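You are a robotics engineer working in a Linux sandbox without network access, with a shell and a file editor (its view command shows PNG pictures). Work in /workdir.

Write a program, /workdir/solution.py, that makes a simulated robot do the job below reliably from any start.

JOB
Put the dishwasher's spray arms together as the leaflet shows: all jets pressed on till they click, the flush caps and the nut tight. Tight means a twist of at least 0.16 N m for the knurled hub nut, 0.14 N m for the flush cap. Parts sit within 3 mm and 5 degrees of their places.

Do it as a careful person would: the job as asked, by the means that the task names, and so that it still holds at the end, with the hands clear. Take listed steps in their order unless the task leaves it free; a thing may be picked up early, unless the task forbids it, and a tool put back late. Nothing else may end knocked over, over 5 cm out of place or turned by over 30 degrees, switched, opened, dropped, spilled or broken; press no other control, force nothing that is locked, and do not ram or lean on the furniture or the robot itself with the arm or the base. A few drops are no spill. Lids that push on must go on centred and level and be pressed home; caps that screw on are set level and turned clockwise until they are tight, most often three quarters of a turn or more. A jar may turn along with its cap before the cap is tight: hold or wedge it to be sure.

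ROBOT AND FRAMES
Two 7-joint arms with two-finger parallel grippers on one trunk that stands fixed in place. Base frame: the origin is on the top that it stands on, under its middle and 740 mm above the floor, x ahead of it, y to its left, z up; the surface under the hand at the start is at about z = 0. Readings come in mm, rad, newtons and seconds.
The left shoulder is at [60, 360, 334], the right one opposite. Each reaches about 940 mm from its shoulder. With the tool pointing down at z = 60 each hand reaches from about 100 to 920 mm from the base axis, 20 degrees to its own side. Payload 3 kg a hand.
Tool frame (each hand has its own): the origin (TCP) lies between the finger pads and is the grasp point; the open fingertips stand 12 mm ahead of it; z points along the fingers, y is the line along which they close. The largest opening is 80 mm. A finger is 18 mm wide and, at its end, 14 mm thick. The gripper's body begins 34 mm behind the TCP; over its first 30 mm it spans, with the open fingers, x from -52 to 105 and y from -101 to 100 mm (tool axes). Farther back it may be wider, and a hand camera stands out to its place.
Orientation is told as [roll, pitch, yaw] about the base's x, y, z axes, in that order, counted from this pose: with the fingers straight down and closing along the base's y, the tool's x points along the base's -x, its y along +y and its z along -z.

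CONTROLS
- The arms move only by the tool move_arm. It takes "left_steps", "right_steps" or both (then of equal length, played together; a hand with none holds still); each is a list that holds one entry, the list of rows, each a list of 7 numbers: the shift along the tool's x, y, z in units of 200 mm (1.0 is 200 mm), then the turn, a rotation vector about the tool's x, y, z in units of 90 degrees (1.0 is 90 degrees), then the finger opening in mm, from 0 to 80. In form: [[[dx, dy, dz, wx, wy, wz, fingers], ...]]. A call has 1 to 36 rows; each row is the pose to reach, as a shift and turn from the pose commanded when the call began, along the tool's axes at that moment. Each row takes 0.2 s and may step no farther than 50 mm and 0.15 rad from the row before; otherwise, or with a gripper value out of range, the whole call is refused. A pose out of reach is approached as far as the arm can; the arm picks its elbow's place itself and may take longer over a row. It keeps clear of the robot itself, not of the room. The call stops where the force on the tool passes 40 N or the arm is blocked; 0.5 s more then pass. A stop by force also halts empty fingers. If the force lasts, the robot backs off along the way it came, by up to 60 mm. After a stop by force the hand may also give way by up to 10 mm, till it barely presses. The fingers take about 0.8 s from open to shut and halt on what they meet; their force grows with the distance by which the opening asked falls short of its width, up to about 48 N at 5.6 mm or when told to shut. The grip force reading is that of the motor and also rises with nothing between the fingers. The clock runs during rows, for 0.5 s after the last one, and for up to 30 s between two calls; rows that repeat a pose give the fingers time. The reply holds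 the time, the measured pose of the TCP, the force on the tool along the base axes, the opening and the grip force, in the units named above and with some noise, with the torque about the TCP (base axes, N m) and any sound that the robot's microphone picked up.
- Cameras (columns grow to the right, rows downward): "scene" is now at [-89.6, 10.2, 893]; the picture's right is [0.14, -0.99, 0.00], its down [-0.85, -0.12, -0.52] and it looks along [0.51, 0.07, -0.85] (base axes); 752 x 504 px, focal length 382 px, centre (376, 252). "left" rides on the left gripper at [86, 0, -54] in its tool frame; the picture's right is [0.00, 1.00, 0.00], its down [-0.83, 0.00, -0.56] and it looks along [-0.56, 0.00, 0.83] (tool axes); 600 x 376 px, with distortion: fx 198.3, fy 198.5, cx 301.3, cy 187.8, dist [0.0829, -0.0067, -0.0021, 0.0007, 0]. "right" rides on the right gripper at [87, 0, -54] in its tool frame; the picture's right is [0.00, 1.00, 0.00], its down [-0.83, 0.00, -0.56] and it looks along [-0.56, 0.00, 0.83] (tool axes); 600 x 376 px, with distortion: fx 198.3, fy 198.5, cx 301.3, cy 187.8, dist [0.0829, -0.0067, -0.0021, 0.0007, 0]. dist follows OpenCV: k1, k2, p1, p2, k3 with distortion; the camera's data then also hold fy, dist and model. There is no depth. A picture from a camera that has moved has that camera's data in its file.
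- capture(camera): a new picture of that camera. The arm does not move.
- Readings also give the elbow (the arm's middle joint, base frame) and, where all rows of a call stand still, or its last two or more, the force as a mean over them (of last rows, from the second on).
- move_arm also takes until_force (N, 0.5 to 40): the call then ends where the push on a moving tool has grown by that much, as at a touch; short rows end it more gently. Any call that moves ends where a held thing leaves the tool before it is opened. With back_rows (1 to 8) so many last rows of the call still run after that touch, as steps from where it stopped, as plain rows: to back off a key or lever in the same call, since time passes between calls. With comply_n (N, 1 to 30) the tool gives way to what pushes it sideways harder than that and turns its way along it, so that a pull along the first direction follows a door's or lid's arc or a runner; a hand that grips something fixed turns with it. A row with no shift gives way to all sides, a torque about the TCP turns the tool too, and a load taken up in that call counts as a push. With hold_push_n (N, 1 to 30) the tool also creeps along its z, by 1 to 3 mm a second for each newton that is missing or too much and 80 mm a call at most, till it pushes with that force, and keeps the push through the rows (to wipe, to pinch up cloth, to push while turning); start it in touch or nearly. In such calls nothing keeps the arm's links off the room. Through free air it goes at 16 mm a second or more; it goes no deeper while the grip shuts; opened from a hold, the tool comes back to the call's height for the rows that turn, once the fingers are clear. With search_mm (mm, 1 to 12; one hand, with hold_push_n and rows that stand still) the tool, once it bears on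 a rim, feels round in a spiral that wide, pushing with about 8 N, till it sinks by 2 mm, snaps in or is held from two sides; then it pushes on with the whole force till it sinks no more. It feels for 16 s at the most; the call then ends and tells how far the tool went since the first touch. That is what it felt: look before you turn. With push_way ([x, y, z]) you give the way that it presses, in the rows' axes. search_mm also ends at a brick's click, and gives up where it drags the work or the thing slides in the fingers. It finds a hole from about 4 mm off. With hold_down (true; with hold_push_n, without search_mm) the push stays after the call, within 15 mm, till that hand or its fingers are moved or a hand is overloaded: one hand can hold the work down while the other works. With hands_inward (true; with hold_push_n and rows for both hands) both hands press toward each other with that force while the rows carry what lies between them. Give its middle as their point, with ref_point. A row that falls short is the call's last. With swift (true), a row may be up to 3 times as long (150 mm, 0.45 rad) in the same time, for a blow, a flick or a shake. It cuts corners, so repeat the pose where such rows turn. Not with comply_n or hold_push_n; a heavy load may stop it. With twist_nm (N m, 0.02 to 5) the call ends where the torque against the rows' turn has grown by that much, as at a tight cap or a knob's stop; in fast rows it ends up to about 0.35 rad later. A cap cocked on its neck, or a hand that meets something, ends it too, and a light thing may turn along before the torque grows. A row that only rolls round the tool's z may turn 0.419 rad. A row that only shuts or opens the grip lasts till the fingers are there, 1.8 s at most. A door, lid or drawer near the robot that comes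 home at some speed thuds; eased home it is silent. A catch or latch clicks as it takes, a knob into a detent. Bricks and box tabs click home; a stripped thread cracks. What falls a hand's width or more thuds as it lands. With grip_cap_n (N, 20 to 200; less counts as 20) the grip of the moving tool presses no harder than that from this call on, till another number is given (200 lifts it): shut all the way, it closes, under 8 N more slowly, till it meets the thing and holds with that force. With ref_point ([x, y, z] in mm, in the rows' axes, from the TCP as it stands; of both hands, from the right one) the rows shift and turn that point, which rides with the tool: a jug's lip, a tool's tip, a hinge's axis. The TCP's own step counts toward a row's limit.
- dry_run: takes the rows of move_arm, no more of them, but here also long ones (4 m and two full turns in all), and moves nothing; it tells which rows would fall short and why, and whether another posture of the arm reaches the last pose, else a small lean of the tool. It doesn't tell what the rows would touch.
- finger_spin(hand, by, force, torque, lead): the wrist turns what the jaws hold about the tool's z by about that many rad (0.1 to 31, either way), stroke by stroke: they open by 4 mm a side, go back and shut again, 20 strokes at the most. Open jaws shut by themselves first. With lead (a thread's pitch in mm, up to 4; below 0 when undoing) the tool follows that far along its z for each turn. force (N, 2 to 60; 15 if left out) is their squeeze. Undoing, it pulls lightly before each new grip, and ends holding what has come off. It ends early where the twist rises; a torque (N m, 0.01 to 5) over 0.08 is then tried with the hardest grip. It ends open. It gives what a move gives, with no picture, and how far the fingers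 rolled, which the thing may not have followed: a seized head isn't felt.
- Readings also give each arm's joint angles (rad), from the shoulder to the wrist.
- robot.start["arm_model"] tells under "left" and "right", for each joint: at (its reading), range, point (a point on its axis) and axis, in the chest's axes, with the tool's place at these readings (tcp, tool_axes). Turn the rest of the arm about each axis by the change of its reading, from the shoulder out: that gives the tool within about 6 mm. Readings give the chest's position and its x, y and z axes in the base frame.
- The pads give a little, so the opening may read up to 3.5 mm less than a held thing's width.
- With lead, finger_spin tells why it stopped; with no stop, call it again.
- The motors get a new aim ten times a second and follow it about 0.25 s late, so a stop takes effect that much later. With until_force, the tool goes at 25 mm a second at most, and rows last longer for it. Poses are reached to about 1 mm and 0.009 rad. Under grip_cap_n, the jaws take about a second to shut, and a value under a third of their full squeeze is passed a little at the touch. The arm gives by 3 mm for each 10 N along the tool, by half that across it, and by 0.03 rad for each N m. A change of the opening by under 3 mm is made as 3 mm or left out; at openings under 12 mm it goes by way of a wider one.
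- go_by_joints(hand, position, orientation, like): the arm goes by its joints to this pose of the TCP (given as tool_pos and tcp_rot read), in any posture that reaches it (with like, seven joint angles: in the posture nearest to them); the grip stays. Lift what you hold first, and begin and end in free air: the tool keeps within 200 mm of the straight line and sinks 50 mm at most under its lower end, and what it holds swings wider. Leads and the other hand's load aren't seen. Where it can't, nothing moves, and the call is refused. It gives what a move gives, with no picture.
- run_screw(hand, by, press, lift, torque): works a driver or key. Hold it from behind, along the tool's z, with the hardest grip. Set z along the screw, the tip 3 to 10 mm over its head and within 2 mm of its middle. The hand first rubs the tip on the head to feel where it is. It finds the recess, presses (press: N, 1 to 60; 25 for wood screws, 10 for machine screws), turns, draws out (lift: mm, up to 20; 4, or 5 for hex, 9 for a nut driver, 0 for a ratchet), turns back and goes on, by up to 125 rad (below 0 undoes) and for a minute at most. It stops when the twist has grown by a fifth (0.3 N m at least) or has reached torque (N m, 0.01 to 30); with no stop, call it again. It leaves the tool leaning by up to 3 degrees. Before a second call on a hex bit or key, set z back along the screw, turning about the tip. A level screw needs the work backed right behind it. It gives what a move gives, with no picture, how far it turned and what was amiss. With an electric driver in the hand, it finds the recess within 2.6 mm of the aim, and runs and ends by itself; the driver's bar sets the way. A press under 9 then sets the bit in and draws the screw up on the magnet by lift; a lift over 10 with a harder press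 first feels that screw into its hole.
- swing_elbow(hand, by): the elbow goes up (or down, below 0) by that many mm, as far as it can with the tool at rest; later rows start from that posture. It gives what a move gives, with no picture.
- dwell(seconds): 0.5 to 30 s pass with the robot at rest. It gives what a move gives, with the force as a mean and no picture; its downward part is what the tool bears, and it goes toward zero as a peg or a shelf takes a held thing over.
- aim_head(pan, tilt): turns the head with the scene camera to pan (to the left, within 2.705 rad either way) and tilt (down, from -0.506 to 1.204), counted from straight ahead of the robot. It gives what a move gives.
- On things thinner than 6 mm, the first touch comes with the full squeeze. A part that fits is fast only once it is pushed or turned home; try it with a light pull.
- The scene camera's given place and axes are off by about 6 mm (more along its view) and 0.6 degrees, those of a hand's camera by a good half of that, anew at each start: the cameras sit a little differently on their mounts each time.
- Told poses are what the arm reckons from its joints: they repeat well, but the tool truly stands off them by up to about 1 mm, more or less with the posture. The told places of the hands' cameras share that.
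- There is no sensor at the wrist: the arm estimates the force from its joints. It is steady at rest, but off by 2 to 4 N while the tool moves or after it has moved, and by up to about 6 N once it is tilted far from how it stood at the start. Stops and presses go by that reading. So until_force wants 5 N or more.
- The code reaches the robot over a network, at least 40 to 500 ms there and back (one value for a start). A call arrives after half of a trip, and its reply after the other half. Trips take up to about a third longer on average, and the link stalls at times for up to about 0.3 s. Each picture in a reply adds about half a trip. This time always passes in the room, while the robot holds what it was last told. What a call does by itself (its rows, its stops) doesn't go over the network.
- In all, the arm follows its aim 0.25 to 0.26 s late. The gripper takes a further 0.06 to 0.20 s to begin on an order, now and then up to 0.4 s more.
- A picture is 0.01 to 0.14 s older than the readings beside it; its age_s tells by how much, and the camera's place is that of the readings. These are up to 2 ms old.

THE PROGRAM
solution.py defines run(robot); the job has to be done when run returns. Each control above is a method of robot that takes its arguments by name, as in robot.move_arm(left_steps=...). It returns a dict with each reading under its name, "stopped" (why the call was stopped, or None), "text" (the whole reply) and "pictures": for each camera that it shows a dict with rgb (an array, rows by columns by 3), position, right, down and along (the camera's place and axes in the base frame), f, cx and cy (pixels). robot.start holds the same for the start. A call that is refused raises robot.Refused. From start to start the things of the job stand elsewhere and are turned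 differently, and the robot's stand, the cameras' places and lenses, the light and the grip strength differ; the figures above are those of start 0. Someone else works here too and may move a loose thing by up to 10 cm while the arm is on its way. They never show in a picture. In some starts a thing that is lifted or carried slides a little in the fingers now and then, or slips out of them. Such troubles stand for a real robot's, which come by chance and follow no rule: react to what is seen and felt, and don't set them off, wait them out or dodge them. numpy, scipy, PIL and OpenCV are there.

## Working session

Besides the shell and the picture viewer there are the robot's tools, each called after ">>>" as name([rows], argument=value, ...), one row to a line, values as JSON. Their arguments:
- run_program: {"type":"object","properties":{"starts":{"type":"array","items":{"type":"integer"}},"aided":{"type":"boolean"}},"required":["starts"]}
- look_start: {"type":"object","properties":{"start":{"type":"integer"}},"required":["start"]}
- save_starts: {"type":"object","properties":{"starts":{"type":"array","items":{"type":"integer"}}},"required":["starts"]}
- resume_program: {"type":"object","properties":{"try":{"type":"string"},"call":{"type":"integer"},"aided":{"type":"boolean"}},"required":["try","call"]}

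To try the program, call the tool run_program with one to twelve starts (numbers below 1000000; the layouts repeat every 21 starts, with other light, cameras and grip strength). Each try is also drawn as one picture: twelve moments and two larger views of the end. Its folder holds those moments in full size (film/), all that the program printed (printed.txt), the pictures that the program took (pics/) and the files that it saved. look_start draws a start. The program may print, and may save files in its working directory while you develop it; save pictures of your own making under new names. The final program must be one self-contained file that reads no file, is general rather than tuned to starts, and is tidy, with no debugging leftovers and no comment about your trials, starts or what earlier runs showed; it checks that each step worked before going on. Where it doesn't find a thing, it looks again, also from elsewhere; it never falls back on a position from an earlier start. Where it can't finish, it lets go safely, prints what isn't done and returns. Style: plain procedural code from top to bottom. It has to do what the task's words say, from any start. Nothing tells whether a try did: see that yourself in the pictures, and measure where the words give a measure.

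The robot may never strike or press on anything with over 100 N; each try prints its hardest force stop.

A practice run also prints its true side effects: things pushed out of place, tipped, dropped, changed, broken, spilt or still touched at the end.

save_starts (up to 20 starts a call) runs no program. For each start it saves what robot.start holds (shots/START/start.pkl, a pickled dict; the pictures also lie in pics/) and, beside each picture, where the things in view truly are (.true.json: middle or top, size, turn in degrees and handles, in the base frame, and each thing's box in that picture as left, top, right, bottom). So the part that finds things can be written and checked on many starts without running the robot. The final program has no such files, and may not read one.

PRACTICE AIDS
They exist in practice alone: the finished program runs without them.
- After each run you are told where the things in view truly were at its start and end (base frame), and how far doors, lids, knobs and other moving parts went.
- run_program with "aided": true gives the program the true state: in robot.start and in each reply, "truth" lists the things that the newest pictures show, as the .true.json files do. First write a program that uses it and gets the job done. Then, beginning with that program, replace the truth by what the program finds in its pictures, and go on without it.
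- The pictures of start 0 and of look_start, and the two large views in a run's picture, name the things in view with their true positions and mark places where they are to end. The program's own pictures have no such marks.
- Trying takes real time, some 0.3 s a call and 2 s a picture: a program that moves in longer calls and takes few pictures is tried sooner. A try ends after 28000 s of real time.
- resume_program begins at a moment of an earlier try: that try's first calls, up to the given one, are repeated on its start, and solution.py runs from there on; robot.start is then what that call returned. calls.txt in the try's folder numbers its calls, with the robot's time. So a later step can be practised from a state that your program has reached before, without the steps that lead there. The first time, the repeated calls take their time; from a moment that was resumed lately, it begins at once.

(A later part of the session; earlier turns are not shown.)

```bash
cd /workdir && cp -r src src_v42 && ls && ls runs | tail -15 && cat build.sh && cat src/10_base.py
```

```text
build.sh
cal0_left6.npy
cal0_left9.npy
cal0_right6.npy
cal0_right9.npy
cases.py
core.py
drop_exp.py
ev.sh
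final_v36.py
geo1.py
geo2.py
geo3.py
inject.py
ld.py
leaf.py
leafpos.py
lib0.py
mkres.py
mont.py
motion0.py
pics
pr.sh
runs
shots
solution.py
src
src_v14
src_v19
src_v21
src_v23
src_v32
src_v34
src_v36
src_v42
start0
stray.py
sub.py
t1.py
t10.py
t11.py
t12.py
t13.py
t14.py
t15.py
t16.py
t17.py
t18.py
t19.py
t2.py
t3.py
t4.py
t5.py
t6.py
t7.py
t8.py
t9.py
v
041_start109
041_start113
041_start115
042_start116
042_start117
042_start118
042_start119
042_start120
042_start121
042_start122
042_start123
042_start124
042_start125
042_start130
042_start134
#!/bin/bash
cd /workdir; cat src/10_base.py src/15_parts.py src/17_fallen.py src/20_motion.py src/30_handling.py src/35_recover.py src/40_steps.py > core.py
if [ "$1" = final ]; then cp core.py solution.py; else cat core.py src/90_debug.py $1 > solution.py; fi
python3 -m pyflakes solution.py 2>/dev/null; python3 -c "import ast;ast.parse(open('/workdir/solution.py').read())"; wc -l solution.py
"""Assembles the dishwasher's spray arms in the order of the leaflet.

Lengths are in mm, angles in rad, places in the robot's base frame.
"""
import itertools

import cv2
import numpy as np
from scipy.ndimage import gaussian_filter1d, map_coordinates
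from scipy.optimize import differential_evolution, least_squares
from scipy.spatial.transform import Rotation

HANDS = ("left", "right")
SIDE = {"left": 1, "right": -1}
OTHER = {"left": "right", "right": "left"}
UP = np.array([0.0, 0.0, 1.0])
TOOL_DOWN = np.diag([-1.0, 1.0, -1.0])
LEVEL = np.zeros(3)
CROSSWISE = np.array([0.0, 0.0, np.pi / 2])
TIP, FINGER, WRIST, WRIST_LINK = 12.4, 14.0, 207.0, 88.0
SHOULDER = {"left": np.array([60.0, 360.0, 334.0]), "right": np.array([60.0, -360.0, 334.0])}
FOLDED, NEAREST, FARTHEST = 226.0, 155.0, 770.0
TRAVEL, HIGH, SLANT = 110.0, 220.0, 0.45

WASH_NIPPLES, NECKS, RINSE_NIPPLES = (-154, -112, -70, 70, 112, 154), (-208, 208), (-124, -72, 72, 124)
BAR_TOP, NIPPLE_TOP, NECK_TOP, RINSE_TOP, SPINDLE_TOP, STUD_TOP = 20.0, 27.5, 28.5, 48.0, 50.0, 68.0
RINSE_HEIGHT, NOZZLE, BORE = 23.5, 2.3, 2.8
SUPPORTS, TRAY_RIM = (0.0, 4.0, 12.0), 12.0

# rings: silhouette as (radius, height); holes: radius of the hole in its foot and in its top; tint: mix of log colours in which
# it is bright; tips: fingertip height over its foot when gripped; width: opening when gripped; sites: its places along the arm
DARK, BRIGHT = (-1 / 3,) * 3, (1 / 3,) * 3
RINSE_JET = {"rings": ((9, 0), (9, 11), (4.5, 17)), "holes": (5.7, NOZZLE), "tips": 4.5, "width": 16.8}
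PARTS = {
    "blue jet": {"rings": ((10.5, 0), (10.5, 11), (4.5, 17)), "holes": (5.7, NOZZLE), "tint": (-1, 0, 1), "tips": 4.5, "width": 19.7,
                 "sites": WASH_NIPPLES},
    "white jet": dict(RINSE_JET, tint=BRIGHT, sites=(-72, 72)),
    "red jet": dict(RINSE_JET, tint=(1, -1, 0), sites=(124, -124)),
    "flush cap": {"rings": ((15.7, 0), (15.7, 6), (14.7, 13), (13.7, 14)), "holes": (12, 0), "tint": DARK, "tips": 3.0, "width": 30.5,
                  "sites": NECKS},
    "hub seal": {"rings": ((17.6, 0), (17.6, 4)), "holes": (8.4, 8.4), "tint": DARK, "tips": 0.0, "width": 31.0, "sites": (0,)},
    "rinse arm": {"rings": ((20, 0), (20, 16)), "holes": (8, 8), "tint": DARK, "tips": 8.5, "width": 39.6, "sites": (0,)},
    "washer": {"rings": ((15, 0), (15, 4)), "holes": (8, 8), "tint": BRIGHT, "tips": 0.0, "width": 29.2, "sites": (0,)},
    "hub nut": {"rings": ((13, 0), (16.2, 6.5), (16.2, 14)), "holes": (4.2, 4.2), "tint": (0.5, 0.5, -1), "tips": 4.0, "width": 32.7,
                "sites": (0,)},
}
COLOURED = ("blue jet", "red jet", "hub nut")

state = {}


class Setback(Exception):
    """A step did not go as planned."""


# ---------------------------------------------------------------- geometry

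def unit(angle):
    return np.array([np.cos(angle), np.sin(angle), 0.0])


def at_height(point, z):
    return np.array([point[0], point[1], z], float)


def apart(a, b):
    return float(np.hypot(a[0] - b[0], a[1] - b[1]))


def wrap(angle, period=2 * np.pi):
    return (angle + period / 2) % period - period / 2


def attitude(yaw=0.0, pitch=0.0, roll=0.0):
    """The axes of a tool that is turned about itself by yaw, and then tilted about the base's x and y."""
    return Rotation.from_euler("zxy", [yaw, roll, pitch]).as_matrix() @ TOOL_DOWN


def angles_of(turn):
    """The yaw, pitch and roll of a tool that has made this turn from pointing straight down."""
    return turn.as_euler("zxy")[[0, 2, 1]]


def swivelled(angles, yaw):
    """The angles of a tool after a further turn about the vertical."""
    return angles_of(Rotation.from_euler("z", yaw) * Rotation.from_euler("zxy", np.array(angles)[[0, 2, 1]]))


def circle(radius, count):
    return radius * np.array([unit(2 * np.pi * k / count) for k in range(count)])


def normalised(vectors):
    return vectors / np.linalg.norm(vectors, axis=-1, keepdims=True)


def spokes(axes, count):
    """Unit vectors all round each of the axes."""
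    first = np.cross(axes, [0.48, 0.6, 0.64])
    return circle(1, count)[:, :2] @ normalised(np.stack([first, np.cross(axes, first)], -2))


def along_arm(arm, s, z=0.0):
    return at_height(arm, z) + s * unit(arm[2])


# ---------------------------------------------------------------- cameras

def camera(raw):
    return {"rgb": raw["rgb"].astype(np.float32), "seen": np.ones(raw["rgb"].shape[:2], np.float32),
            "at": np.array(raw["position"], float), "axes": np.array([raw["right"], raw["down"], raw["along"]], float),
            "lens": (raw["f"], raw.get("fy", raw["f"]), raw["cx"], raw["cy"]), "dist": raw.get("dist", np.zeros(5))}


def remounted(pic, mount):
    """The picture with its camera shifted (mm) and turned (mrad) along the camera's own axes."""
    return dict(pic, at=pic["at"] + mount[:3] @ pic["axes"], axes=Rotation.from_rotvec(mount[3:6] / 1000).as_matrix() @ pic["axes"])


def project(pic, points):
    local = (np.asarray(points, float) - pic["at"]) @ pic["axes"].T
    depth = np.maximum(local[..., 2], 1e-3)
    x, y = local[..., 0] / depth, local[..., 1] / depth
    r2 = np.minimum(x * x + y * y, 6.0)
    k1, k2, p1, p2, k3 = pic["dist"]
    gain = 1 + r2 * (k1 + r2 * (k2 + r2 * k3))
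    u = x * gain + 2 * p1 * x * y + p2 * (r2 + 2 * x * x)
    v = y * gain + p1 * (r2 + 2 * y * y) + 2 * p2 * x * y
    fx, fy, cx, cy = pic["lens"]
    return np.stack([fx * u + cx, fy * v + cy], -1)


def to_height(pic, points, z):
    """Slides points along their lines of sight to the height z."""
    sight = np.asarray(points, float) - pic["at"]
    return pic["at"] + sight * ((z - pic["at"][2]) / sight[..., 2:])


def hide_gripper(pic, pos, rot, width):
    """Marks the fingers and the gripper's body as not seen."""
    seen = pic["seen"]
    for side in (-1, 1):
        for sections in (((13, 10, -2, 15), (-9, 10, -2, 15)), ((-7, 10, 6, 16), (-36, 12, 14, 32))):
            corners = [[x, side * (width / 2 + y), z] for z, half, *ys in sections for x in (-half, half) for y in ys]
            hull = cv2.convexHull(project(pic, pos + np.array(corners) @ rot.T).round().astype(np.int32))
            cv2.fillConvexPoly(seen, hull, 0)
    seen[int(project(pic, pos + rot @ [0, 0, -28])[1]):] = 0


def sample(pic, image, points):
    """The image's values at points in space; NaN where they are not seen."""
    uv = project(pic, points)
    where = [uv[..., 1], uv[..., 0]]
    values = map_coordinates(image, where, order=1, mode="nearest")
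    return np.where(map_coordinates(pic["seen"], where, order=1) > 0.99, values, np.nan)


def top_view(pic, centre, z, half, step):
    """The picture redrawn on the level plane at z: colours, where it is seen, and each pixel's place."""
    x, y = (middle + np.arange(-reach, reach + step / 2, step) for middle, reach in zip(centre, np.broadcast_to(half, 2)))
    places = np.stack(np.broadcast_arrays(x[:, None], y[None, :], float(z)), -1)
    uv = project(pic, places).astype(np.float32)
    rgb = cv2.remap(pic["rgb"], uv, None, cv2.INTER_LINEAR, borderMode=cv2.BORDER_REPLICATE)
    return rgb, cv2.remap(pic["seen"], uv, None, cv2.INTER_LINEAR) > 0.99, places


def mean_over(image, zone):
    """The mean over that zone around every pixel."""
    return cv2.filter2D(image, -1, (zone / zone.sum()).astype(np.float32), borderType=cv2.BORDER_REPLICATE)


def ring_mean(image, step, inner, outer, sector=None):
    """The mean over a ring, or over one eighth of it, around every pixel."""
    ticks = np.arange(-int(outer / step + 1), int(outer / step + 1) + 1) * step
    x, y = np.meshgrid(ticks, ticks, indexing="ij")
    kernel = (np.hypot(x, y) >= inner) & (np.hypot(x, y) <= outer)
    if sector is not None:
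        kernel &= np.abs(wrap(np.arctan2(y, x) - sector * np.pi / 4)) <= np.pi / 7
    return mean_over(image, kernel)


def peaks(score, places, least, spacing, most=40):
    """The places and values of the score's local maxima, best first."""
    size = 2 * int(spacing) + 1
    rows, cols = np.nonzero((score >= cv2.dilate(score, np.ones((size, size), np.uint8))) & (score > least))
    order = np.argsort(-score[rows, cols])[:most]
    return [(places[rows[k], cols[k]].copy(), float(score[rows[k], cols[k]])) for k in order]


def centre_bore(pic, image, guess, radius):
    """The middle of a dark round bore near the guess, or None if there is no such bore."""
    rays = circle(1, 32)
    steps = np.arange(max(0.0, radius - 3), radius + 2.3, 0.05)
    centre = np.array(guess, float)
    for _ in range(3):
        profile = sample(pic, image, centre + rays[:, None] * steps[:, None])
        if np.isnan(profile[:, steps < radius + 1]).any():
            return None
        profile = np.nan_to_num(profile)
        dark, bright = np.median(profile[:, 0]), np.percentile(profile.max(1), 15)
        lit = profile > (dark + bright) / 2
        found = lit.any(1)
        if bright < 1.15 * dark + 4 or found.sum() < 26:
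            return None
        terms, edge = np.c_[rays[found, :2], np.ones(found.sum())], steps[lit.argmax(1)][found]
        fit = np.linalg.lstsq(terms, edge, rcond=None)[0]
        centre[:2] += fit[:2]
    round_enough = np.std(terms @ fit - edge) < 0.2 + 0.05 * radius
    return centre if round_enough and abs(fit[2] - radius) < 0.9 + 0.05 * radius else None


def dark_spots(pic, centre, z, half, radius):
    """The dark spots of about that radius on the plane at z, within half of the centre, clearest first."""
    step = max(0.6, radius / 5)
    rgb, seen, places = top_view(pic, centre, z, np.add(half, radius + 3), step)
    light = np.log(rgb.max(2) + 8)
    rim = np.min([ring_mean(light, step, radius + 0.3, radius + 2.2, k) for k in range(8)], axis=0)
    score = (rim - ring_mean(light, step, 0, 0.65 * radius)) * seen
    return [place for place, _ in peaks(score, places, 0.1, 2 * radius / step)]


def find_bores(pic, centre, z, half, radius):
    """Those of the dark spots that are round bores of just that radius."""
    image = pic["rgb"].max(2)
    bores = [centre_bore(pic, image, spot, radius) for spot in dark_spots(pic, centre, z, half, radius)]
    return [bore for bore in bores if bore is not None]


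def outline(pic, foot, rings, image, reach):
    """Fits the silhouette of an upright round part, given as (radius, height) rings over its foot.

    The part is bright in the image. Returns the fitted foot, the share of the outline that was
    found, and by how much its radius is greater than given.
    """
    rays = circle(1, 72)
    foot, share, swell = np.array(foot, float), 0.0, 0.0
    for width in (reach, max(1.5, reach / 2), 1.3):
        top = foot[2] + max(h for _, h in rings)
        rims = np.array([to_height(pic, foot + h * UP + (r + swell) * rays, top) for r, h in rings])
        rim = rims[np.argmax(np.sum(rims * rays, -1), 0), np.arange(len(rays))]
        steps = np.arange(-width - 1, width + 1.01, 0.1)
        profile = sample(pic, image, rim[:, None] + rays[:, None] * steps[:, None])
        slope = -gaussian_filter1d(np.nan_to_num(profile), 4, axis=1, order=1, mode="nearest")[:, 10:-10] * 10
        best = slope.argmax(1)
        good = ~np.isnan(profile).any(1) & (slope.max(1) > 0.04) & (best > 0) & (best < slope.shape[1] - 1)
        if good.sum() < 10:
            return foot, 0.0, swell
        terms, edge = np.c_[rays[good, :2], np.ones(good.sum())], steps[10:-10][best[good]]
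        fit = least_squares(lambda p: np.r_[terms @ p - edge, 0.6 * p[2]], np.zeros(3), loss="soft_l1", f_scale=0.15)
        foot[:2] += fit.x[:2]
        share, swell = np.sum(np.abs(fit.fun[:-1]) < 0.7) / len(rays), swell + fit.x[2]
    return foot, share, swell


def match_row(pic, marks, guess, reach, stretch=0.015):
    """Finds a bar by its bores. marks are (distance along the bar, height, radius).

    Returns its pose (x, y, heading) and the pairs of mark and seen place, or None.
    """
    length = max(abs(s) for s, _, _ in marks)
    half = np.minimum(reach + length * (abs(unit(guess[2])[:2]) + 0.1), 270)
    found = {kind: find_bores(pic, guess, kind[0], half, kind[1]) for kind in {mark[1:] for mark in marks}}
    pairs = [(k, bore) for k, mark in enumerate(marks) for bore in found[mark[1:]]
             if apart(bore, along_arm(guess, mark[0])) < reach + 0.5 * abs(mark[0]) * min(1, reach / 100)]
    index = np.array([k for k, _ in pairs], int)
    s = np.array([marks[k][0] for k in index], float)
    seen = np.array([complex(bore[0], bore[1]) for _, bore in pairs])
    best, best_rank = None, None
    for i, j in itertools.combinations(range(len(pairs)), 2):
        if s[i] == s[j]:
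            continue
        axis = (seen[j] - seen[i]) / (s[j] - s[i])
        middle = seen[i] - s[i] * axis
        shift = abs(middle - complex(guess[0], guess[1]))
        if abs(abs(axis) - 1) > stretch + 0.8 / abs(s[j] - s[i]) or abs(wrap(np.angle(axis) - guess[2])) > np.pi / 2 or shift > reach:
            continue
        fits = np.abs(middle + s * axis - seen) < 1.2 + 25 * stretch
        rank = (len(set(index[fits])), -shift)
        if best is None or rank > best_rank:
            best, best_rank = fits, rank
    if best is None or best_rank[0] < 3:
        return None
    axis = np.sum((s[best] - s[best].mean()) * seen[best])
    axis /= abs(axis)
    middle = np.mean(seen[best] - s[best] * axis)
    pose = np.array([middle.real, middle.imag, guess[2] + wrap(np.angle(axis) - guess[2])])
    return pose, [(marks[k], bore) for (k, bore), fit in zip(pairs, best) if fit]


def spot_wash_arm(pic):
    """The rough pose of the wash arm, a dark tapered bar with a darker hub, in a picture of the whole table."""
    rgb, seen, places = top_view(pic, (450, 0), 15, (300, 500), 4)
    light = np.log(rgb.mean(2) + 8)
    light[~seen] = np.percentile(light[seen], 70)
    x, y = np.meshgrid(*[np.arange(-240, 241, 4)] * 2, indexing="ij")
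    best, pose = -1.0, None
    for heading in np.radians(np.arange(30, 151, 3)):
        s, t = abs(x * np.cos(heading) + y * np.sin(heading)), abs(y * np.cos(heading) - x * np.sin(heading))
        zone = (s < 238) & (t < 62) & ((s > 25) | (t < 42))
        shade = np.where(np.hypot(s, t) < 42, -1.6, -1.0 * ((s < 228) & (t < 33 - s / 17)))
        shade = (shade - shade[zone].mean()) * zone
        spread = np.maximum(mean_over(light ** 2, zone) - mean_over(light, zone) ** 2, 0) + 0.01
        score = cv2.filter2D(light, -1, shade / zone.sum()) / np.sqrt(spread * np.mean(shade[zone] ** 2))
        if score.max() > best:
            best, pose = score.max(), np.r_[places[np.unravel_index(score.argmax(), score.shape)][:2], heading]
    return pose


def solve_mount(views, arm):
    """The camera's offset on its mount that best explains several views of the wash arm's bores."""
    def misfit(p):
        errors = [p[:3] / 60, p[3:6] / 100, p[9:] / 15]
        for pic, pairs in views:
            model = [along_arm(p[6:9], s, z + p[9]) for (s, z, _), _ in pairs]
            errors.append((project(remounted(pic, p), model) - project(pic, [bore for _, bore in pairs])).ravel())
        return np.concatenate(errors)

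    fit = least_squares(misfit, np.r_[np.zeros(6), arm, 0.0], loss="soft_l1", f_scale=0.3, x_scale=[1] * 8 + [0.01, 1])
    return fit.x[:6], fit.x[6:9], fit.x[9], np.percentile(np.abs(fit.fun[7:]), 85)
```

```bash
cd /workdir && cat src/20_motion.py src/30_handling.py
```

```text
# ---------------------------------------------------------------- moving

def tool(hand):
    """The hand's measured place and its angles (yaw, pitch, roll)."""
    reply = state["reply"]
    return np.array(reply[hand + "_tool_pos"]), angles_of(Rotation.from_euler("xyz", reply[hand + "_tcp_rot"]))


def opening(hand):
    return state["reply"][hand + "_gripper_width"]


def lean(hand, place, roll=0.0, least=0.0):
    """The least pitch that keeps the wrist so far from the shoulder that the elbow stays short of its stop."""
    for pitch in np.arange(least, 0.6, 0.02):
        back = -attitude(0, pitch, roll)[:, 2]
        wrist = place + WRIST * back - SHOULDER[hand]
        if np.hypot(wrist @ back, np.linalg.norm(np.cross(wrist, back)) - WRIST_LINK) > FOLDED:
            break
    return pitch


def upright(hand, place, yaw=0.0):
    """The angles in which the hand travels over a place."""
    load = state[hand]["load"]
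    return np.array([yaw, max(lean(hand, place), load["tilt"][1] if load else 0.0), 0.0])


def send(robot, rows, **options):
    """Plays, for each hand named, rows of (shift, turn) in its tool's axes at the opening last asked for."""
    steps = {hand + "_steps": [[np.r_[np.divide(shift, 200), np.divide(turn, np.pi / 2), state[hand]["width"]].tolist()
                                for shift, turn in rows[hand]]] for hand in rows}
    state["reply"] = robot.move_arm(**steps, **options)
    for hand in rows:
        load = state[hand]["load"]
        if load and opening(hand) < 0.6 * load["width"]:
            state[hand]["load"], state["last seen"][load["kind"]] = None, tool(hand)[0]
            state["astray"].add(load["kind"])
            raise Setback(f"the {load['kind']} slipped out of the fingers")
    return state["reply"]


def fingers(robot, hand, width, **options):
    state[hand]["width"] = width
    send(robot, {hand: [(LEVEL, LEVEL)]}, **options)


def sink(robot, depths):
    """Moves each hand named straight down by its depth, in one row."""
    return send(robot, {hand: [(attitude(*tool(hand)[1]).T @ (-depth * UP), LEVEL)] for hand, depth in depths.items()})


def twist(robot, hand, angle, lead=0.0, **options):
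    """Turns the tool clockwise about its own axis while it follows a thread of that lead."""
    count = int(abs(angle) / 0.41) + 1
    turns = [angle * k / count * UP for k in range(1, count + 1)]
    return send(robot, {hand: [(turn * lead / (2 * np.pi), turn) for turn in turns]}, **options)


def glide(robot, hand, stops, stride, **options):
    """Moves in straight lines through poses (place, angles), in rows no longer than the stride."""
    poses = [tool(hand)]
    for place, angles in stops:
        start, turned = poses[-1]
        count = int(max(np.linalg.norm(place - start) / stride, np.abs(angles - turned).sum() / 0.14)) + 1
        poses += [(start + (place - start) * k / count, turned + (angles - turned) * k / count) for k in range(1, count + 1)]
    for first in range(1, len(poses), 34):
        here, axes = tool(hand)[0], attitude(*tool(hand)[1])
        rows = [(axes.T @ (p - here), Rotation.from_matrix(axes.T @ attitude(*a)).as_rotvec()) for p, a in poses[first:first + 34]]
        if send(robot, {hand: rows}, **options)["stopped"]:
            break


def go(robot, hand, place, angles, by_way_of=()):
    glide(robot, hand, [*by_way_of, (place, angles)], 42.0)
    if not state["reply"]["stopped"] and 6 < np.linalg.norm(tool(hand)[0] - place) and tool(hand)[0][2] > TRAVEL - 20:
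        glide(robot, hand, [(place, angles)], 20.0)
    if state["reply"]["stopped"] or np.linalg.norm(tool(hand)[0] - place) > 6:
        raise Setback(f"the {hand} hand did not get to {np.round(place)}: {state['reply']['stopped'] or 'out of reach'}")


def lift(robot, hand):
    """Rises to the travel height, and turns no more than it must till the fingers are clear."""
    place, (yaw, pitch, roll) = tool(hand)
    if place[2] < TRAVEL - 20:
        clear, top = at_height(place, max(place[2] + 15, 55)), at_height(place, TRAVEL)
        go(robot, hand, top, upright(hand, top), [(clear, np.array([yaw, max(pitch, lean(hand, clear)), roll]))])


def untwist(robot, hand, most):
    """Goes back to the plain posture, high over the table, if the upper arm is rolled by more than that or the wrist is flipped."""
    joints = state["reply"][hand + "_joint angles"]
    if abs(joints[2]) > most or abs(joints[4]) > 1.9:
        place = at_height(tool(hand)[0], HIGH)
        angles = upright(hand, place)
        glide(robot, hand, [(place, angles)], 42.0)
        plain = [wrap(joints[0] + joints[2]), joints[1] * np.cos(joints[2]), 0, joints[3], 0, 0.6, joints[6] + joints[4]]
        try:
            state["reply"] = robot.go_by_joints(hand=hand, position=place.tolist(), orientation=[0.0, float(angles[1]), 0.0],
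                                                like=list(map(float, plain)))
        except robot.Refused:
            state["reply"] = robot.swing_elbow(hand=hand, by=300)


def travel(robot, hand, place, yaw=0.0):
    """Goes to a place at or over the travel height, with the elbow up."""
    lift(robot, hand)
    angles = upright(hand, place, yaw)
    if np.linalg.norm(tool(hand)[0] - place) > 3 or np.abs(tool(hand)[1] - angles).max() > 0.03:
        untwist(robot, hand, 1.3)
        if abs(state["reply"][hand + "_joint angles"][2]) > 0.8:
            state["reply"] = robot.swing_elbow(hand=hand, by=300)
        start, turned = tool(hand)
        shares = np.linspace(0, 1, int(apart(start, place) / 120) + 2)[1:-1]
        way = [(start + (place - start) * share, turned[0] + (yaw - turned[0]) * share) for share in shares]
        go(robot, hand, place, angles, [(point, upright(hand, point, turn)) for point, turn in way])


def park(robot, hand):
    travel(robot, hand, np.array([385, (state["arm"][1] + state["table y"]) / 2 + 470 * SIDE[hand], HIGH]))
    untwist(robot, hand, 0.6)


def settle(robot, hand, place, angles):
    """Corrects what the joints' friction has left over of a move to this pose."""
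    for _ in range(4):
        if apart(tool(hand)[0], place) < 0.35 and abs(tool(hand)[0][2] - place[2]) < 1.0:
            break
        go(robot, hand, place, angles)


def lower(robot, hand, place, angles, slack=1.5, stride=4.5):
    """Lowers the tool gently toward a pose and tells how far above it the tool came to rest.

    A touch more than slack above the pose is tried again more slowly, since the force reading can mislead.
    """
    while True:
        before = tool(hand)[0][2]
        glide(robot, hand, [(place, angles)], stride, until_force=7)
        short = tool(hand)[0][2] - place[2]
        if short < slack or before - tool(hand)[0][2] < 1.0:
            return short
        stride = 2.0


def look(robot, hand):
    """A new picture of the hand's camera."""
    pic = remounted(camera(robot.capture(camera=hand)["pictures"][hand]), state[hand]["mount"])
    place, angles = tool(hand)
    pic["at"] -= state[hand]["rise"] * UP
    hide_gripper(pic, place, attitude(*angles), opening(hand))
    return pic


# ---------------------------------------------------------------- the wash arm

def wash_marks():
    """The dark bores that the wash arm shows by now, as (distance along it, height, radius)."""
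    nipples = [(s, BAR_TOP + 17, NOZZLE) if ("blue jet", s) in state["on"] else (s, NIPPLE_TOP, BORE) for s in WASH_NIPPLES]
    return nipples + [(s, NECK_TOP, 7.9) for s in NECKS if ("flush cap", s) not in state["on"]]


def survey_table(robot):
    """Takes the wash arm's rough pose from the head camera, with the hands out of its view."""
    for hand in HANDS:
        if not state[hand]["holds arm"]:
            park(robot, hand)
    state["arm"] = spot_wash_arm(camera(robot.capture(camera="scene")["pictures"]["scene"]))


def locate_arm(robot, hand, s, stretch=0.015):
    """Looks at the wash arm from over the place s along it. Returns the picture and the bores seen, by their place."""
    misses = 0
    for _ in range(7):
        over = along_arm(state["arm"], s * (misses != 1), TRAVEL + 50 * (misses == 1))
        travel(robot, hand, over)
        pic = look(robot, hand)
        found = match_row(pic, wash_marks(), state["arm"], 115, stretch)
        if found:
            state["arm"] = found[0]
            if misses != 1 and apart(along_arm(state["arm"], s), over) < 8:
                return pic, {mark[0]: bore for mark, bore in found[1]}
        misses = 0 if found else misses + 1
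        if misses == 2:
            survey_table(robot)
    raise Setback("the wash arm is not to be seen")


def confirm_arm(robot, hand):
    """Makes sure by a picture from where the hand is that the wash arm has not been moved."""
    pic = look(robot, hand)
    marks = [(along_arm(state["arm"], s), z, radius) for s, z, radius in wash_marks()]
    marks += [(along_arm(state["arm"] - CROSSWISE, s), RINSE_TOP + 17, NOZZLE) for kind, s in state["on"] if kind == "white jet"]
    if not any(find_bores(pic, place, z, 3, radius) for place, z, radius in marks):
        raise Setback("the wash arm is no longer where it was seen")


def calibrate(robot, hand):
    """Finds how the hand's camera sits on its mount, by looking at the wash arm's bores from several sides."""
    park(robot, OTHER[hand])
    state[hand].update(mount=np.zeros(6), rise=0.0, width=32)
    locate_arm(robot, hand, 110 * SIDE[hand], stretch=0.15)
    target, pics = along_arm(state["arm"], 110 * SIDE[hand], 26), []
    for angles in ((0, 0, 0), (-1.3, 0, 0), (0, 0, -0.43), (0, 0.52, 0), (0, 0, 0.43), (1.3, 0, 0), (0, -0.35, 0)):
        go(robot, hand, target - attitude(*angles) @ [-9, 0, 88], np.array(angles, float))
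        pics.append(look(robot, hand))
    mount, arm = np.zeros(6), state["arm"]
    for stretch in (0.15, 0.03):
        matches = [(pic, match_row(pic, wash_marks(), arm, 30, stretch)) for pic in (remounted(pic, mount) for pic in pics)]
        views = [(pic, match[1]) for pic, match in matches if match]
        if len(views) < 6:
            raise Setback("too few views show the wash arm")
        change, arm, rise, misfit = solve_mount(views, arm)
        mount += change
    if misfit > 0.7:
        raise Setback("the views of the wash arm do not agree")
    state[hand].update(mount=mount, rise=rise)
    state["arm"] = arm


def hold_arm(robot, hand):
    """Grips the wash arm by its end, so that it cannot turn, and eases that end off the table."""
    s = 208 * SIDE[hand]
    state[hand]["width"] = 56
    locate_arm(robot, hand, s)
    angles = np.array([state["arm"][2] - np.pi * (s > 0), 0, 0])
    go(robot, hand, along_arm(state["arm"], s, TRAVEL - 15), angles)
    for z in (52, TIP + 3):
        if lower(robot, hand, along_arm(state["arm"], s, z), angles) > 3:
            raise Setback("something is in the way beside the wash arm")
        settle(robot, hand, along_arm(state["arm"], s, z), angles)
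    fingers(robot, hand, 0, grip_cap_n=200)
    state[hand]["holds arm"] = True
    if not 35 < opening(hand) < 43:
        raise Setback("the grip missed the wash arm")
    sink(robot, {hand: -0.8})


# ---------------------------------------------------------------- fetching and placing

def reaches(hand, place):
    return NEAREST < apart(place, SHOULDER[hand]) < FARTHEST


def site(kind, s):
    """The place over the table where a part belongs."""
    return along_arm(state["arm"] - CROSSWISE * (kind in ("white jet", "red jet")), s)


def on_site(kind, place, within):
    return any(apart(place, site(kind, s)) < within for s in PARTS[kind]["sites"])


def lies_low(kind, foot):
    """Whether a foot is at the height of the table or of a tray."""
    return -4 < foot[2] < (7.5 if "jet" in kind else 15.5)


def viewpoints():
    return [(x, state["table y"] + y) for y in (-480, -340, -170, 0, 170, 340, 500) for x in (290, 400, 530)]


def hand_for(place, hand):
    """That hand, unless the place is out of its reach or far on the other side."""
    across = -SIDE[hand] * np.array([place[1] - state["arm"][1], place[1]])
    return hand if np.all(across < (200, 265)) and reaches(hand, place) else OTHER[hand]


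def look_down(robot, hand, kind, place, yaw=0.0):
    """A picture from over a place, with the fingers opened for that kind of part."""
    park(robot, OTHER[hand])
    state[hand]["width"] = 2 * size_of(kind)[0] + 8
    travel(robot, hand, np.array(place, float), yaw)
    return look(robot, hand)


def search(robot, hand, kind):
    """Looks for an upright loose part, first where its kind was last seen and then all over the table.

    Returns the hand that found it, if possible the given one, and two sightings of it.
    """
    last = state["last seen"][kind]
    for x, y in [(np.clip(last[0], 290, 530), last[1])] + sorted(viewpoints(), key=lambda at: apart(at, last) + 200 * (at[0] < 300)):
        finder = hand_for((x, y), hand)
        first = look_down(robot, finder, kind, (x, y, 130))
        spots = [spot for spot in sight(first, kind, np.array([x + 30, y, 4.0]), (140, 130))
                 if reaches(finder, spot) and not is_fitted(spot[:3] + size_of(kind)[1] * UP, first)]
        if not spots:
            continue
        second = look_down(robot, finder, kind, (x, y + np.copysign(60, state["arm"][1] - y), 130))
        for spot in sorted(spots, key=lambda spot: apart(spot, (x, y))):
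            for again in sight(second, kind, spot[:3], 10, spot[3:]):
                foot, miss = triangulate(kind, [(first, spot), (second, again)])
                if miss < 1.5 and lies_low(kind, foot) and not on_site(kind, foot, 20):
                    state["last seen"][kind] = foot
                    return finder, [(first, spot), (second, again)]
    state["astray"].add(kind)
    raise Setback(f"no loose {kind} is to be seen")


def look_closer(robot, hand, kind, sightings, foot):
    """Adds a sighting of the part from where the hand is now; returns its foot, on the support nearest in height."""
    pic = look(robot, hand)
    spots = [spot for spot in sight(pic, kind, foot, 8, sightings[-1][1][3:], known=True) if apart(spot, foot) < 8]
    if spots:
        sightings.append((pic, spots[0]))
        foot, miss = triangulate(kind, sightings)
    if not spots or miss > 2.0:
        raise Setback(f"the {kind} is no longer where it was seen")
    z, height = foot[2] - 0.7, size_of(kind)[1]
    z = next((support for support in SUPPORTS if abs(support - z) <= 2), z)
    steepest, spot = sightings[2]
    return to_height(steepest, spot[:3] + height * UP, z + height) - height * UP


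def grasp(robot, hand, kind, foot, place, angles, leeway=2.0, taller=0.0):
    """Lowers the open fingers beside the part toward that pose and shuts them. Tells whether they hold it and nothing else.

    leeway is the error allowed in its width; taller is what a tilt adds to its height.
    """
    radius, height = size_of(kind)
    if lower(robot, hand, place, angles, stride=3.0) > 1.5:
        sink(robot, {hand: -0.7})
    if tool(hand)[0][2] - TIP > foot[2] + max(0.6 * height, 2.5) + 0.65 * taller:
        return False
    fingers(robot, hand, 0, grip_cap_n=20 if height < 6 else 200)
    if opening(hand) < 2:
        raise Setback(f"the fingers shut on no {kind}")
    if abs(opening(hand) - PARTS[kind]["width"]) > (7 if kind == "hub seal" else leeway):
        fingers(robot, hand, 2 * radius + 8)
        return False
    gap = foot - tool(hand)[0]
    state[hand]["load"] = {"kind": kind, "width": opening(hand), "offset": np.array([gap @ unit(angles[0]), 0, gap[2]]),
                           "tilt": swivelled(angles, -angles[0]), "home": free_spot(185)}
    return True


def meets_rinse_arm(place, angles):
    """Whether the gripper's body would come down on the rinse arm that sits on the hub."""
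    tops = np.array([along_arm(state["arm"] - CROSSWISE, s, 60) for s in range(-135, 136, 15)])
    x, y, z = ((tops - place) @ attitude(*angles)).T
    return ("rinse arm", 0) in state["on"] and bool(np.any((z < -32) & (-62 < x) & (x < 115) & (abs(y) < 110)))


def heading_of(axis):
    return wrap(np.arctan2(axis[1], axis[0]), np.pi) if abs(axis[2]) < 1 else 0.0


def grip_anyhow(robot, hand, kind, middle, axis):
    """Grips a part from above, turning, shifting or leaning the hand till the fingers find room."""
    foot, away = middle - extent(kind, -axis[2]) * UP, np.copysign(1, middle[1] - state["arm"][1])
    ways = [(wrap(heading_of(axis) + turn + 0.2 * away, np.pi) - 0.2 * away, 0) for turn in (0, np.pi / 2, np.pi / 4, -np.pi / 4)]
    if meets_rinse_arm(foot + TIP * UP, LEVEL):
        ways += [(-away * np.pi / 2, 0), (away * np.pi / 2, -away * SLANT)]
    tips = foot + PARTS[kind]["tips"] * UP
    grips = [(tips + aside * unit(yaw) - TIP * attitude(roll=roll)[:, 2], np.array([yaw, lean(hand, foot + TIP * UP, roll), roll]))
             for aside in (0, -5, 5) for yaw, roll in ways]
    park(robot, OTHER[hand])
    if apart(tool(hand)[0], middle) > 70:
        travel(robot, hand, at_height(middle, TRAVEL))
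    for place, angles in sorted(grips, key=lambda grip: meets_rinse_arm(*grip)):
        above = at_height(place, middle[2] + extent(kind, axis[2]) + TIP + 6)
        state[hand]["width"] = 2 * extent(kind, axis @ attitude(*angles)[:, 1]) + 8
        go(robot, hand, at_height(tool(hand)[0], 100), tool(hand)[1])
        go(robot, hand, at_height(place, 100), angles)
        if lower(robot, hand, above, angles) < 3:
            settle(robot, hand, above, angles)
            if grasp(robot, hand, kind, foot, place, angles, 5.0, 2 * (middle[2] - foot[2]) - size_of(kind)[1]):
                return
    raise Setback(f"the fingers find no room beside the {kind}")


def pick(robot, hand, kind, sightings):
    """Grips the sighted part from above; in some other way if it is hemmed in or was missed at this place before."""
    foot, height = triangulate(kind, sightings)[0], size_of(kind)[1]
    travel(robot, hand, at_height(foot, 95))
    foot = look_closer(robot, hand, kind, sightings, foot)
    if (apart(foot, state.pop("missed", LEVEL)) < 8 and kind != "rinse arm") or meets_rinse_arm(foot + TIP * UP, LEVEL):
        grip_anyhow(robot, hand, kind, foot + height / 2 * UP, UP)
        return
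    state["missed"], above = foot, foot + (height + TIP + 8) * UP
    angles = np.array([wrap(sightings[2][1][3], np.pi), lean(hand, above), 0])
    if lower(robot, hand, above, angles) > 2:
        raise Setback(f"something is in the way over the {kind}")
    settle(robot, hand, above, angles)
    if kind != "rinse arm":
        foot = look_closer(robot, hand, kind, sightings, foot)
    held = grasp(robot, hand, kind, foot, foot + (PARTS[kind]["tips"] + TIP) * UP, angles)
    if not held and 2 < foot[2] < TRAY_RIM:
        held = grasp(robot, hand, kind, foot, at_height(foot, TRAY_RIM + 0.7 + TIP), angles)
    if not held:
        raise Setback(f"the grip missed the {kind}")
    del state["missed"]
    if "jet" not in kind:
        state[hand]["load"]["home"] = foot


def let_go(robot, hand):
    """Opens the fingers a little and lifts the hand off."""
    state[hand].update({"load": None, "holds arm": False})
    if state[hand]["width"] < opening(hand) - 5:
        fingers(robot, hand, min(80, opening(hand) + 8))
    lift(robot, hand)


def set_down(robot, hand, foot, yaw=0.0):
    """Sets the held part down at that place."""
    load = state[hand]["load"]
    place, angles = foot - load["offset"], swivelled(load["tilt"], yaw)
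    travel(robot, hand, at_height(place, TRAVEL), yaw)
    lower(robot, hand, place + 10 * UP, angles)
    lower(robot, hand, place - 1.5 * UP, angles, slack=5, stride=2.0)
    state["last seen"][load["kind"]] = foot
    let_go(robot, hand)


def before_arm(s):
    """A place on the table between the robot and the wash arm."""
    return along_arm(state["arm"], s) - [130, 0, 0]


def free_spot(out=140):
    """Such a place that both hands reach, clear of the hub."""
    return before_arm(out if state["arm"][1] < -30 else -out)


def take(robot, hand, kind):
    """Grips a loose part, if possible with that hand, and tells with which. One that has gone astray is recovered first."""
    found = (recover_rinse_arm if kind == "rinse arm" else recover)(robot, hand, kind) if kind in state["astray"] else None
    try:
        finder, sightings = search(robot, hand, kind)
        pick(robot, finder, kind, sightings)
    except Setback:
        if found is None:
            raise
        finder = hand_for(found, hand)
        grip_anyhow(robot, finder, kind, found, UP)
    state["astray"].discard(kind)
    return finder


def fetch(robot, hand, kind):
    """Gets a part into that hand. One that is gripped off its middle, or by the other hand, goes by way of the table."""
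    for _ in range(3):
        finder = take(robot, hand, kind)
        if finder == hand and abs(state[hand]["load"]["offset"][0]) < 3:
            return
        set_down(robot, finder, free_spot())
    raise Setback(f"the {hand} hand gets no good grip on the {kind}")


def check_load(pic, hand):
    """Makes sure by the picture that the part has not slid in the fingers.

    They centre it sideways, so a sideways offset in the picture is the camera's: it goes into the mount and into the aim.
    """
    load, (place, angles) = state[hand]["load"], tool(hand)
    kind, height = load["kind"], size_of(load["kind"])[1]
    mark = [-72, 0, RINSE_HEIGHT] if kind == "rinse arm" else height * UP
    mark = place + attitude(*angles) @ attitude(*load["tilt"]).T @ (load["offset"] + mark)
    if kind == "rinse arm" or "jet" in kind:
        seen = find_bores(pic, mark, mark[2], 10, BORE if kind == "rinse arm" else NOZZLE)
        if seen and apart(seen[0], mark + [0.7, 0, 0]) > 4.5:
            raise Setback(f"the {kind} has slid in the fingers")
    else:
        foot, share, _ = fit_ring(pic, kind, mark - height * UP)
        seen = [foot] if share > 0.15 else []
    if seen and kind != "rinse arm" and apart(seen[0], mark) < 3.5:
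        load["offset"][1] = 0.6 * (seen[0] - mark)[1]
        state[hand]["mount"][0] -= load["offset"][1]


def slip_on(robot, hand, seat, entry, play, yaw=0.0):
    """Lowers the held part over the pin whose top is at the height entry, till its foot is within play of the seat."""
    load = state[hand]["load"]
    place, angles = seat - load["offset"], swivelled(load["tilt"], yaw)
    above = place + (entry + 2.5 - seat[2]) * UP
    if lower(robot, hand, above, angles) < 2.5:
        settle(robot, hand, above, angles)
    confirm_arm(robot, hand)
    if lower(robot, hand, place, angles, slack=play, stride=2.0) > play:
        send(robot, {hand: [(LEVEL, LEVEL)] * 2}, hold_push_n=8, search_mm=3, push_way=(attitude(*angles).T @ -UP).tolist())
        if lower(robot, hand, at_height(tool(hand)[0], place[2]), angles, slack=play, stride=2.0) > play:
            state["astray"].add(load["kind"])
            raise Setback(f"the {load['kind']} does not go on")


def feel_top(robot, hand, top, width):
    """Touches a part from above with the fingertips that far apart; tells how much higher than top it is."""
    state[hand]["width"] = width
    travel(robot, hand, at_height(top, TRAVEL))
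    lower(robot, hand, top + (TIP + 6) * UP, LEVEL)
    return lower(robot, hand, top + (TIP - 4) * UP, LEVEL, slack=5, stride=1.5) - 4


def press(robot, hand, shares):
    """Presses down harder and harder till it snaps; each hand named travels its share. Tells whether it snapped."""
    depth, snapped = 0.0, False
    while not snapped and depth < 18 and state["reply"][hand + "_wrist_force"][2] < 34:
        step = 1.5 if depth else 4.0
        reply = sink(robot, {name: step * share for name, share in shares.items()})
        depth, snapped = depth + step, "snap" in str(reply.get("heard"))
        if reply["stopped"]:
            return snapped
    sink(robot, {name: -depth * share for name, share in shares.items()})
    return snapped
```

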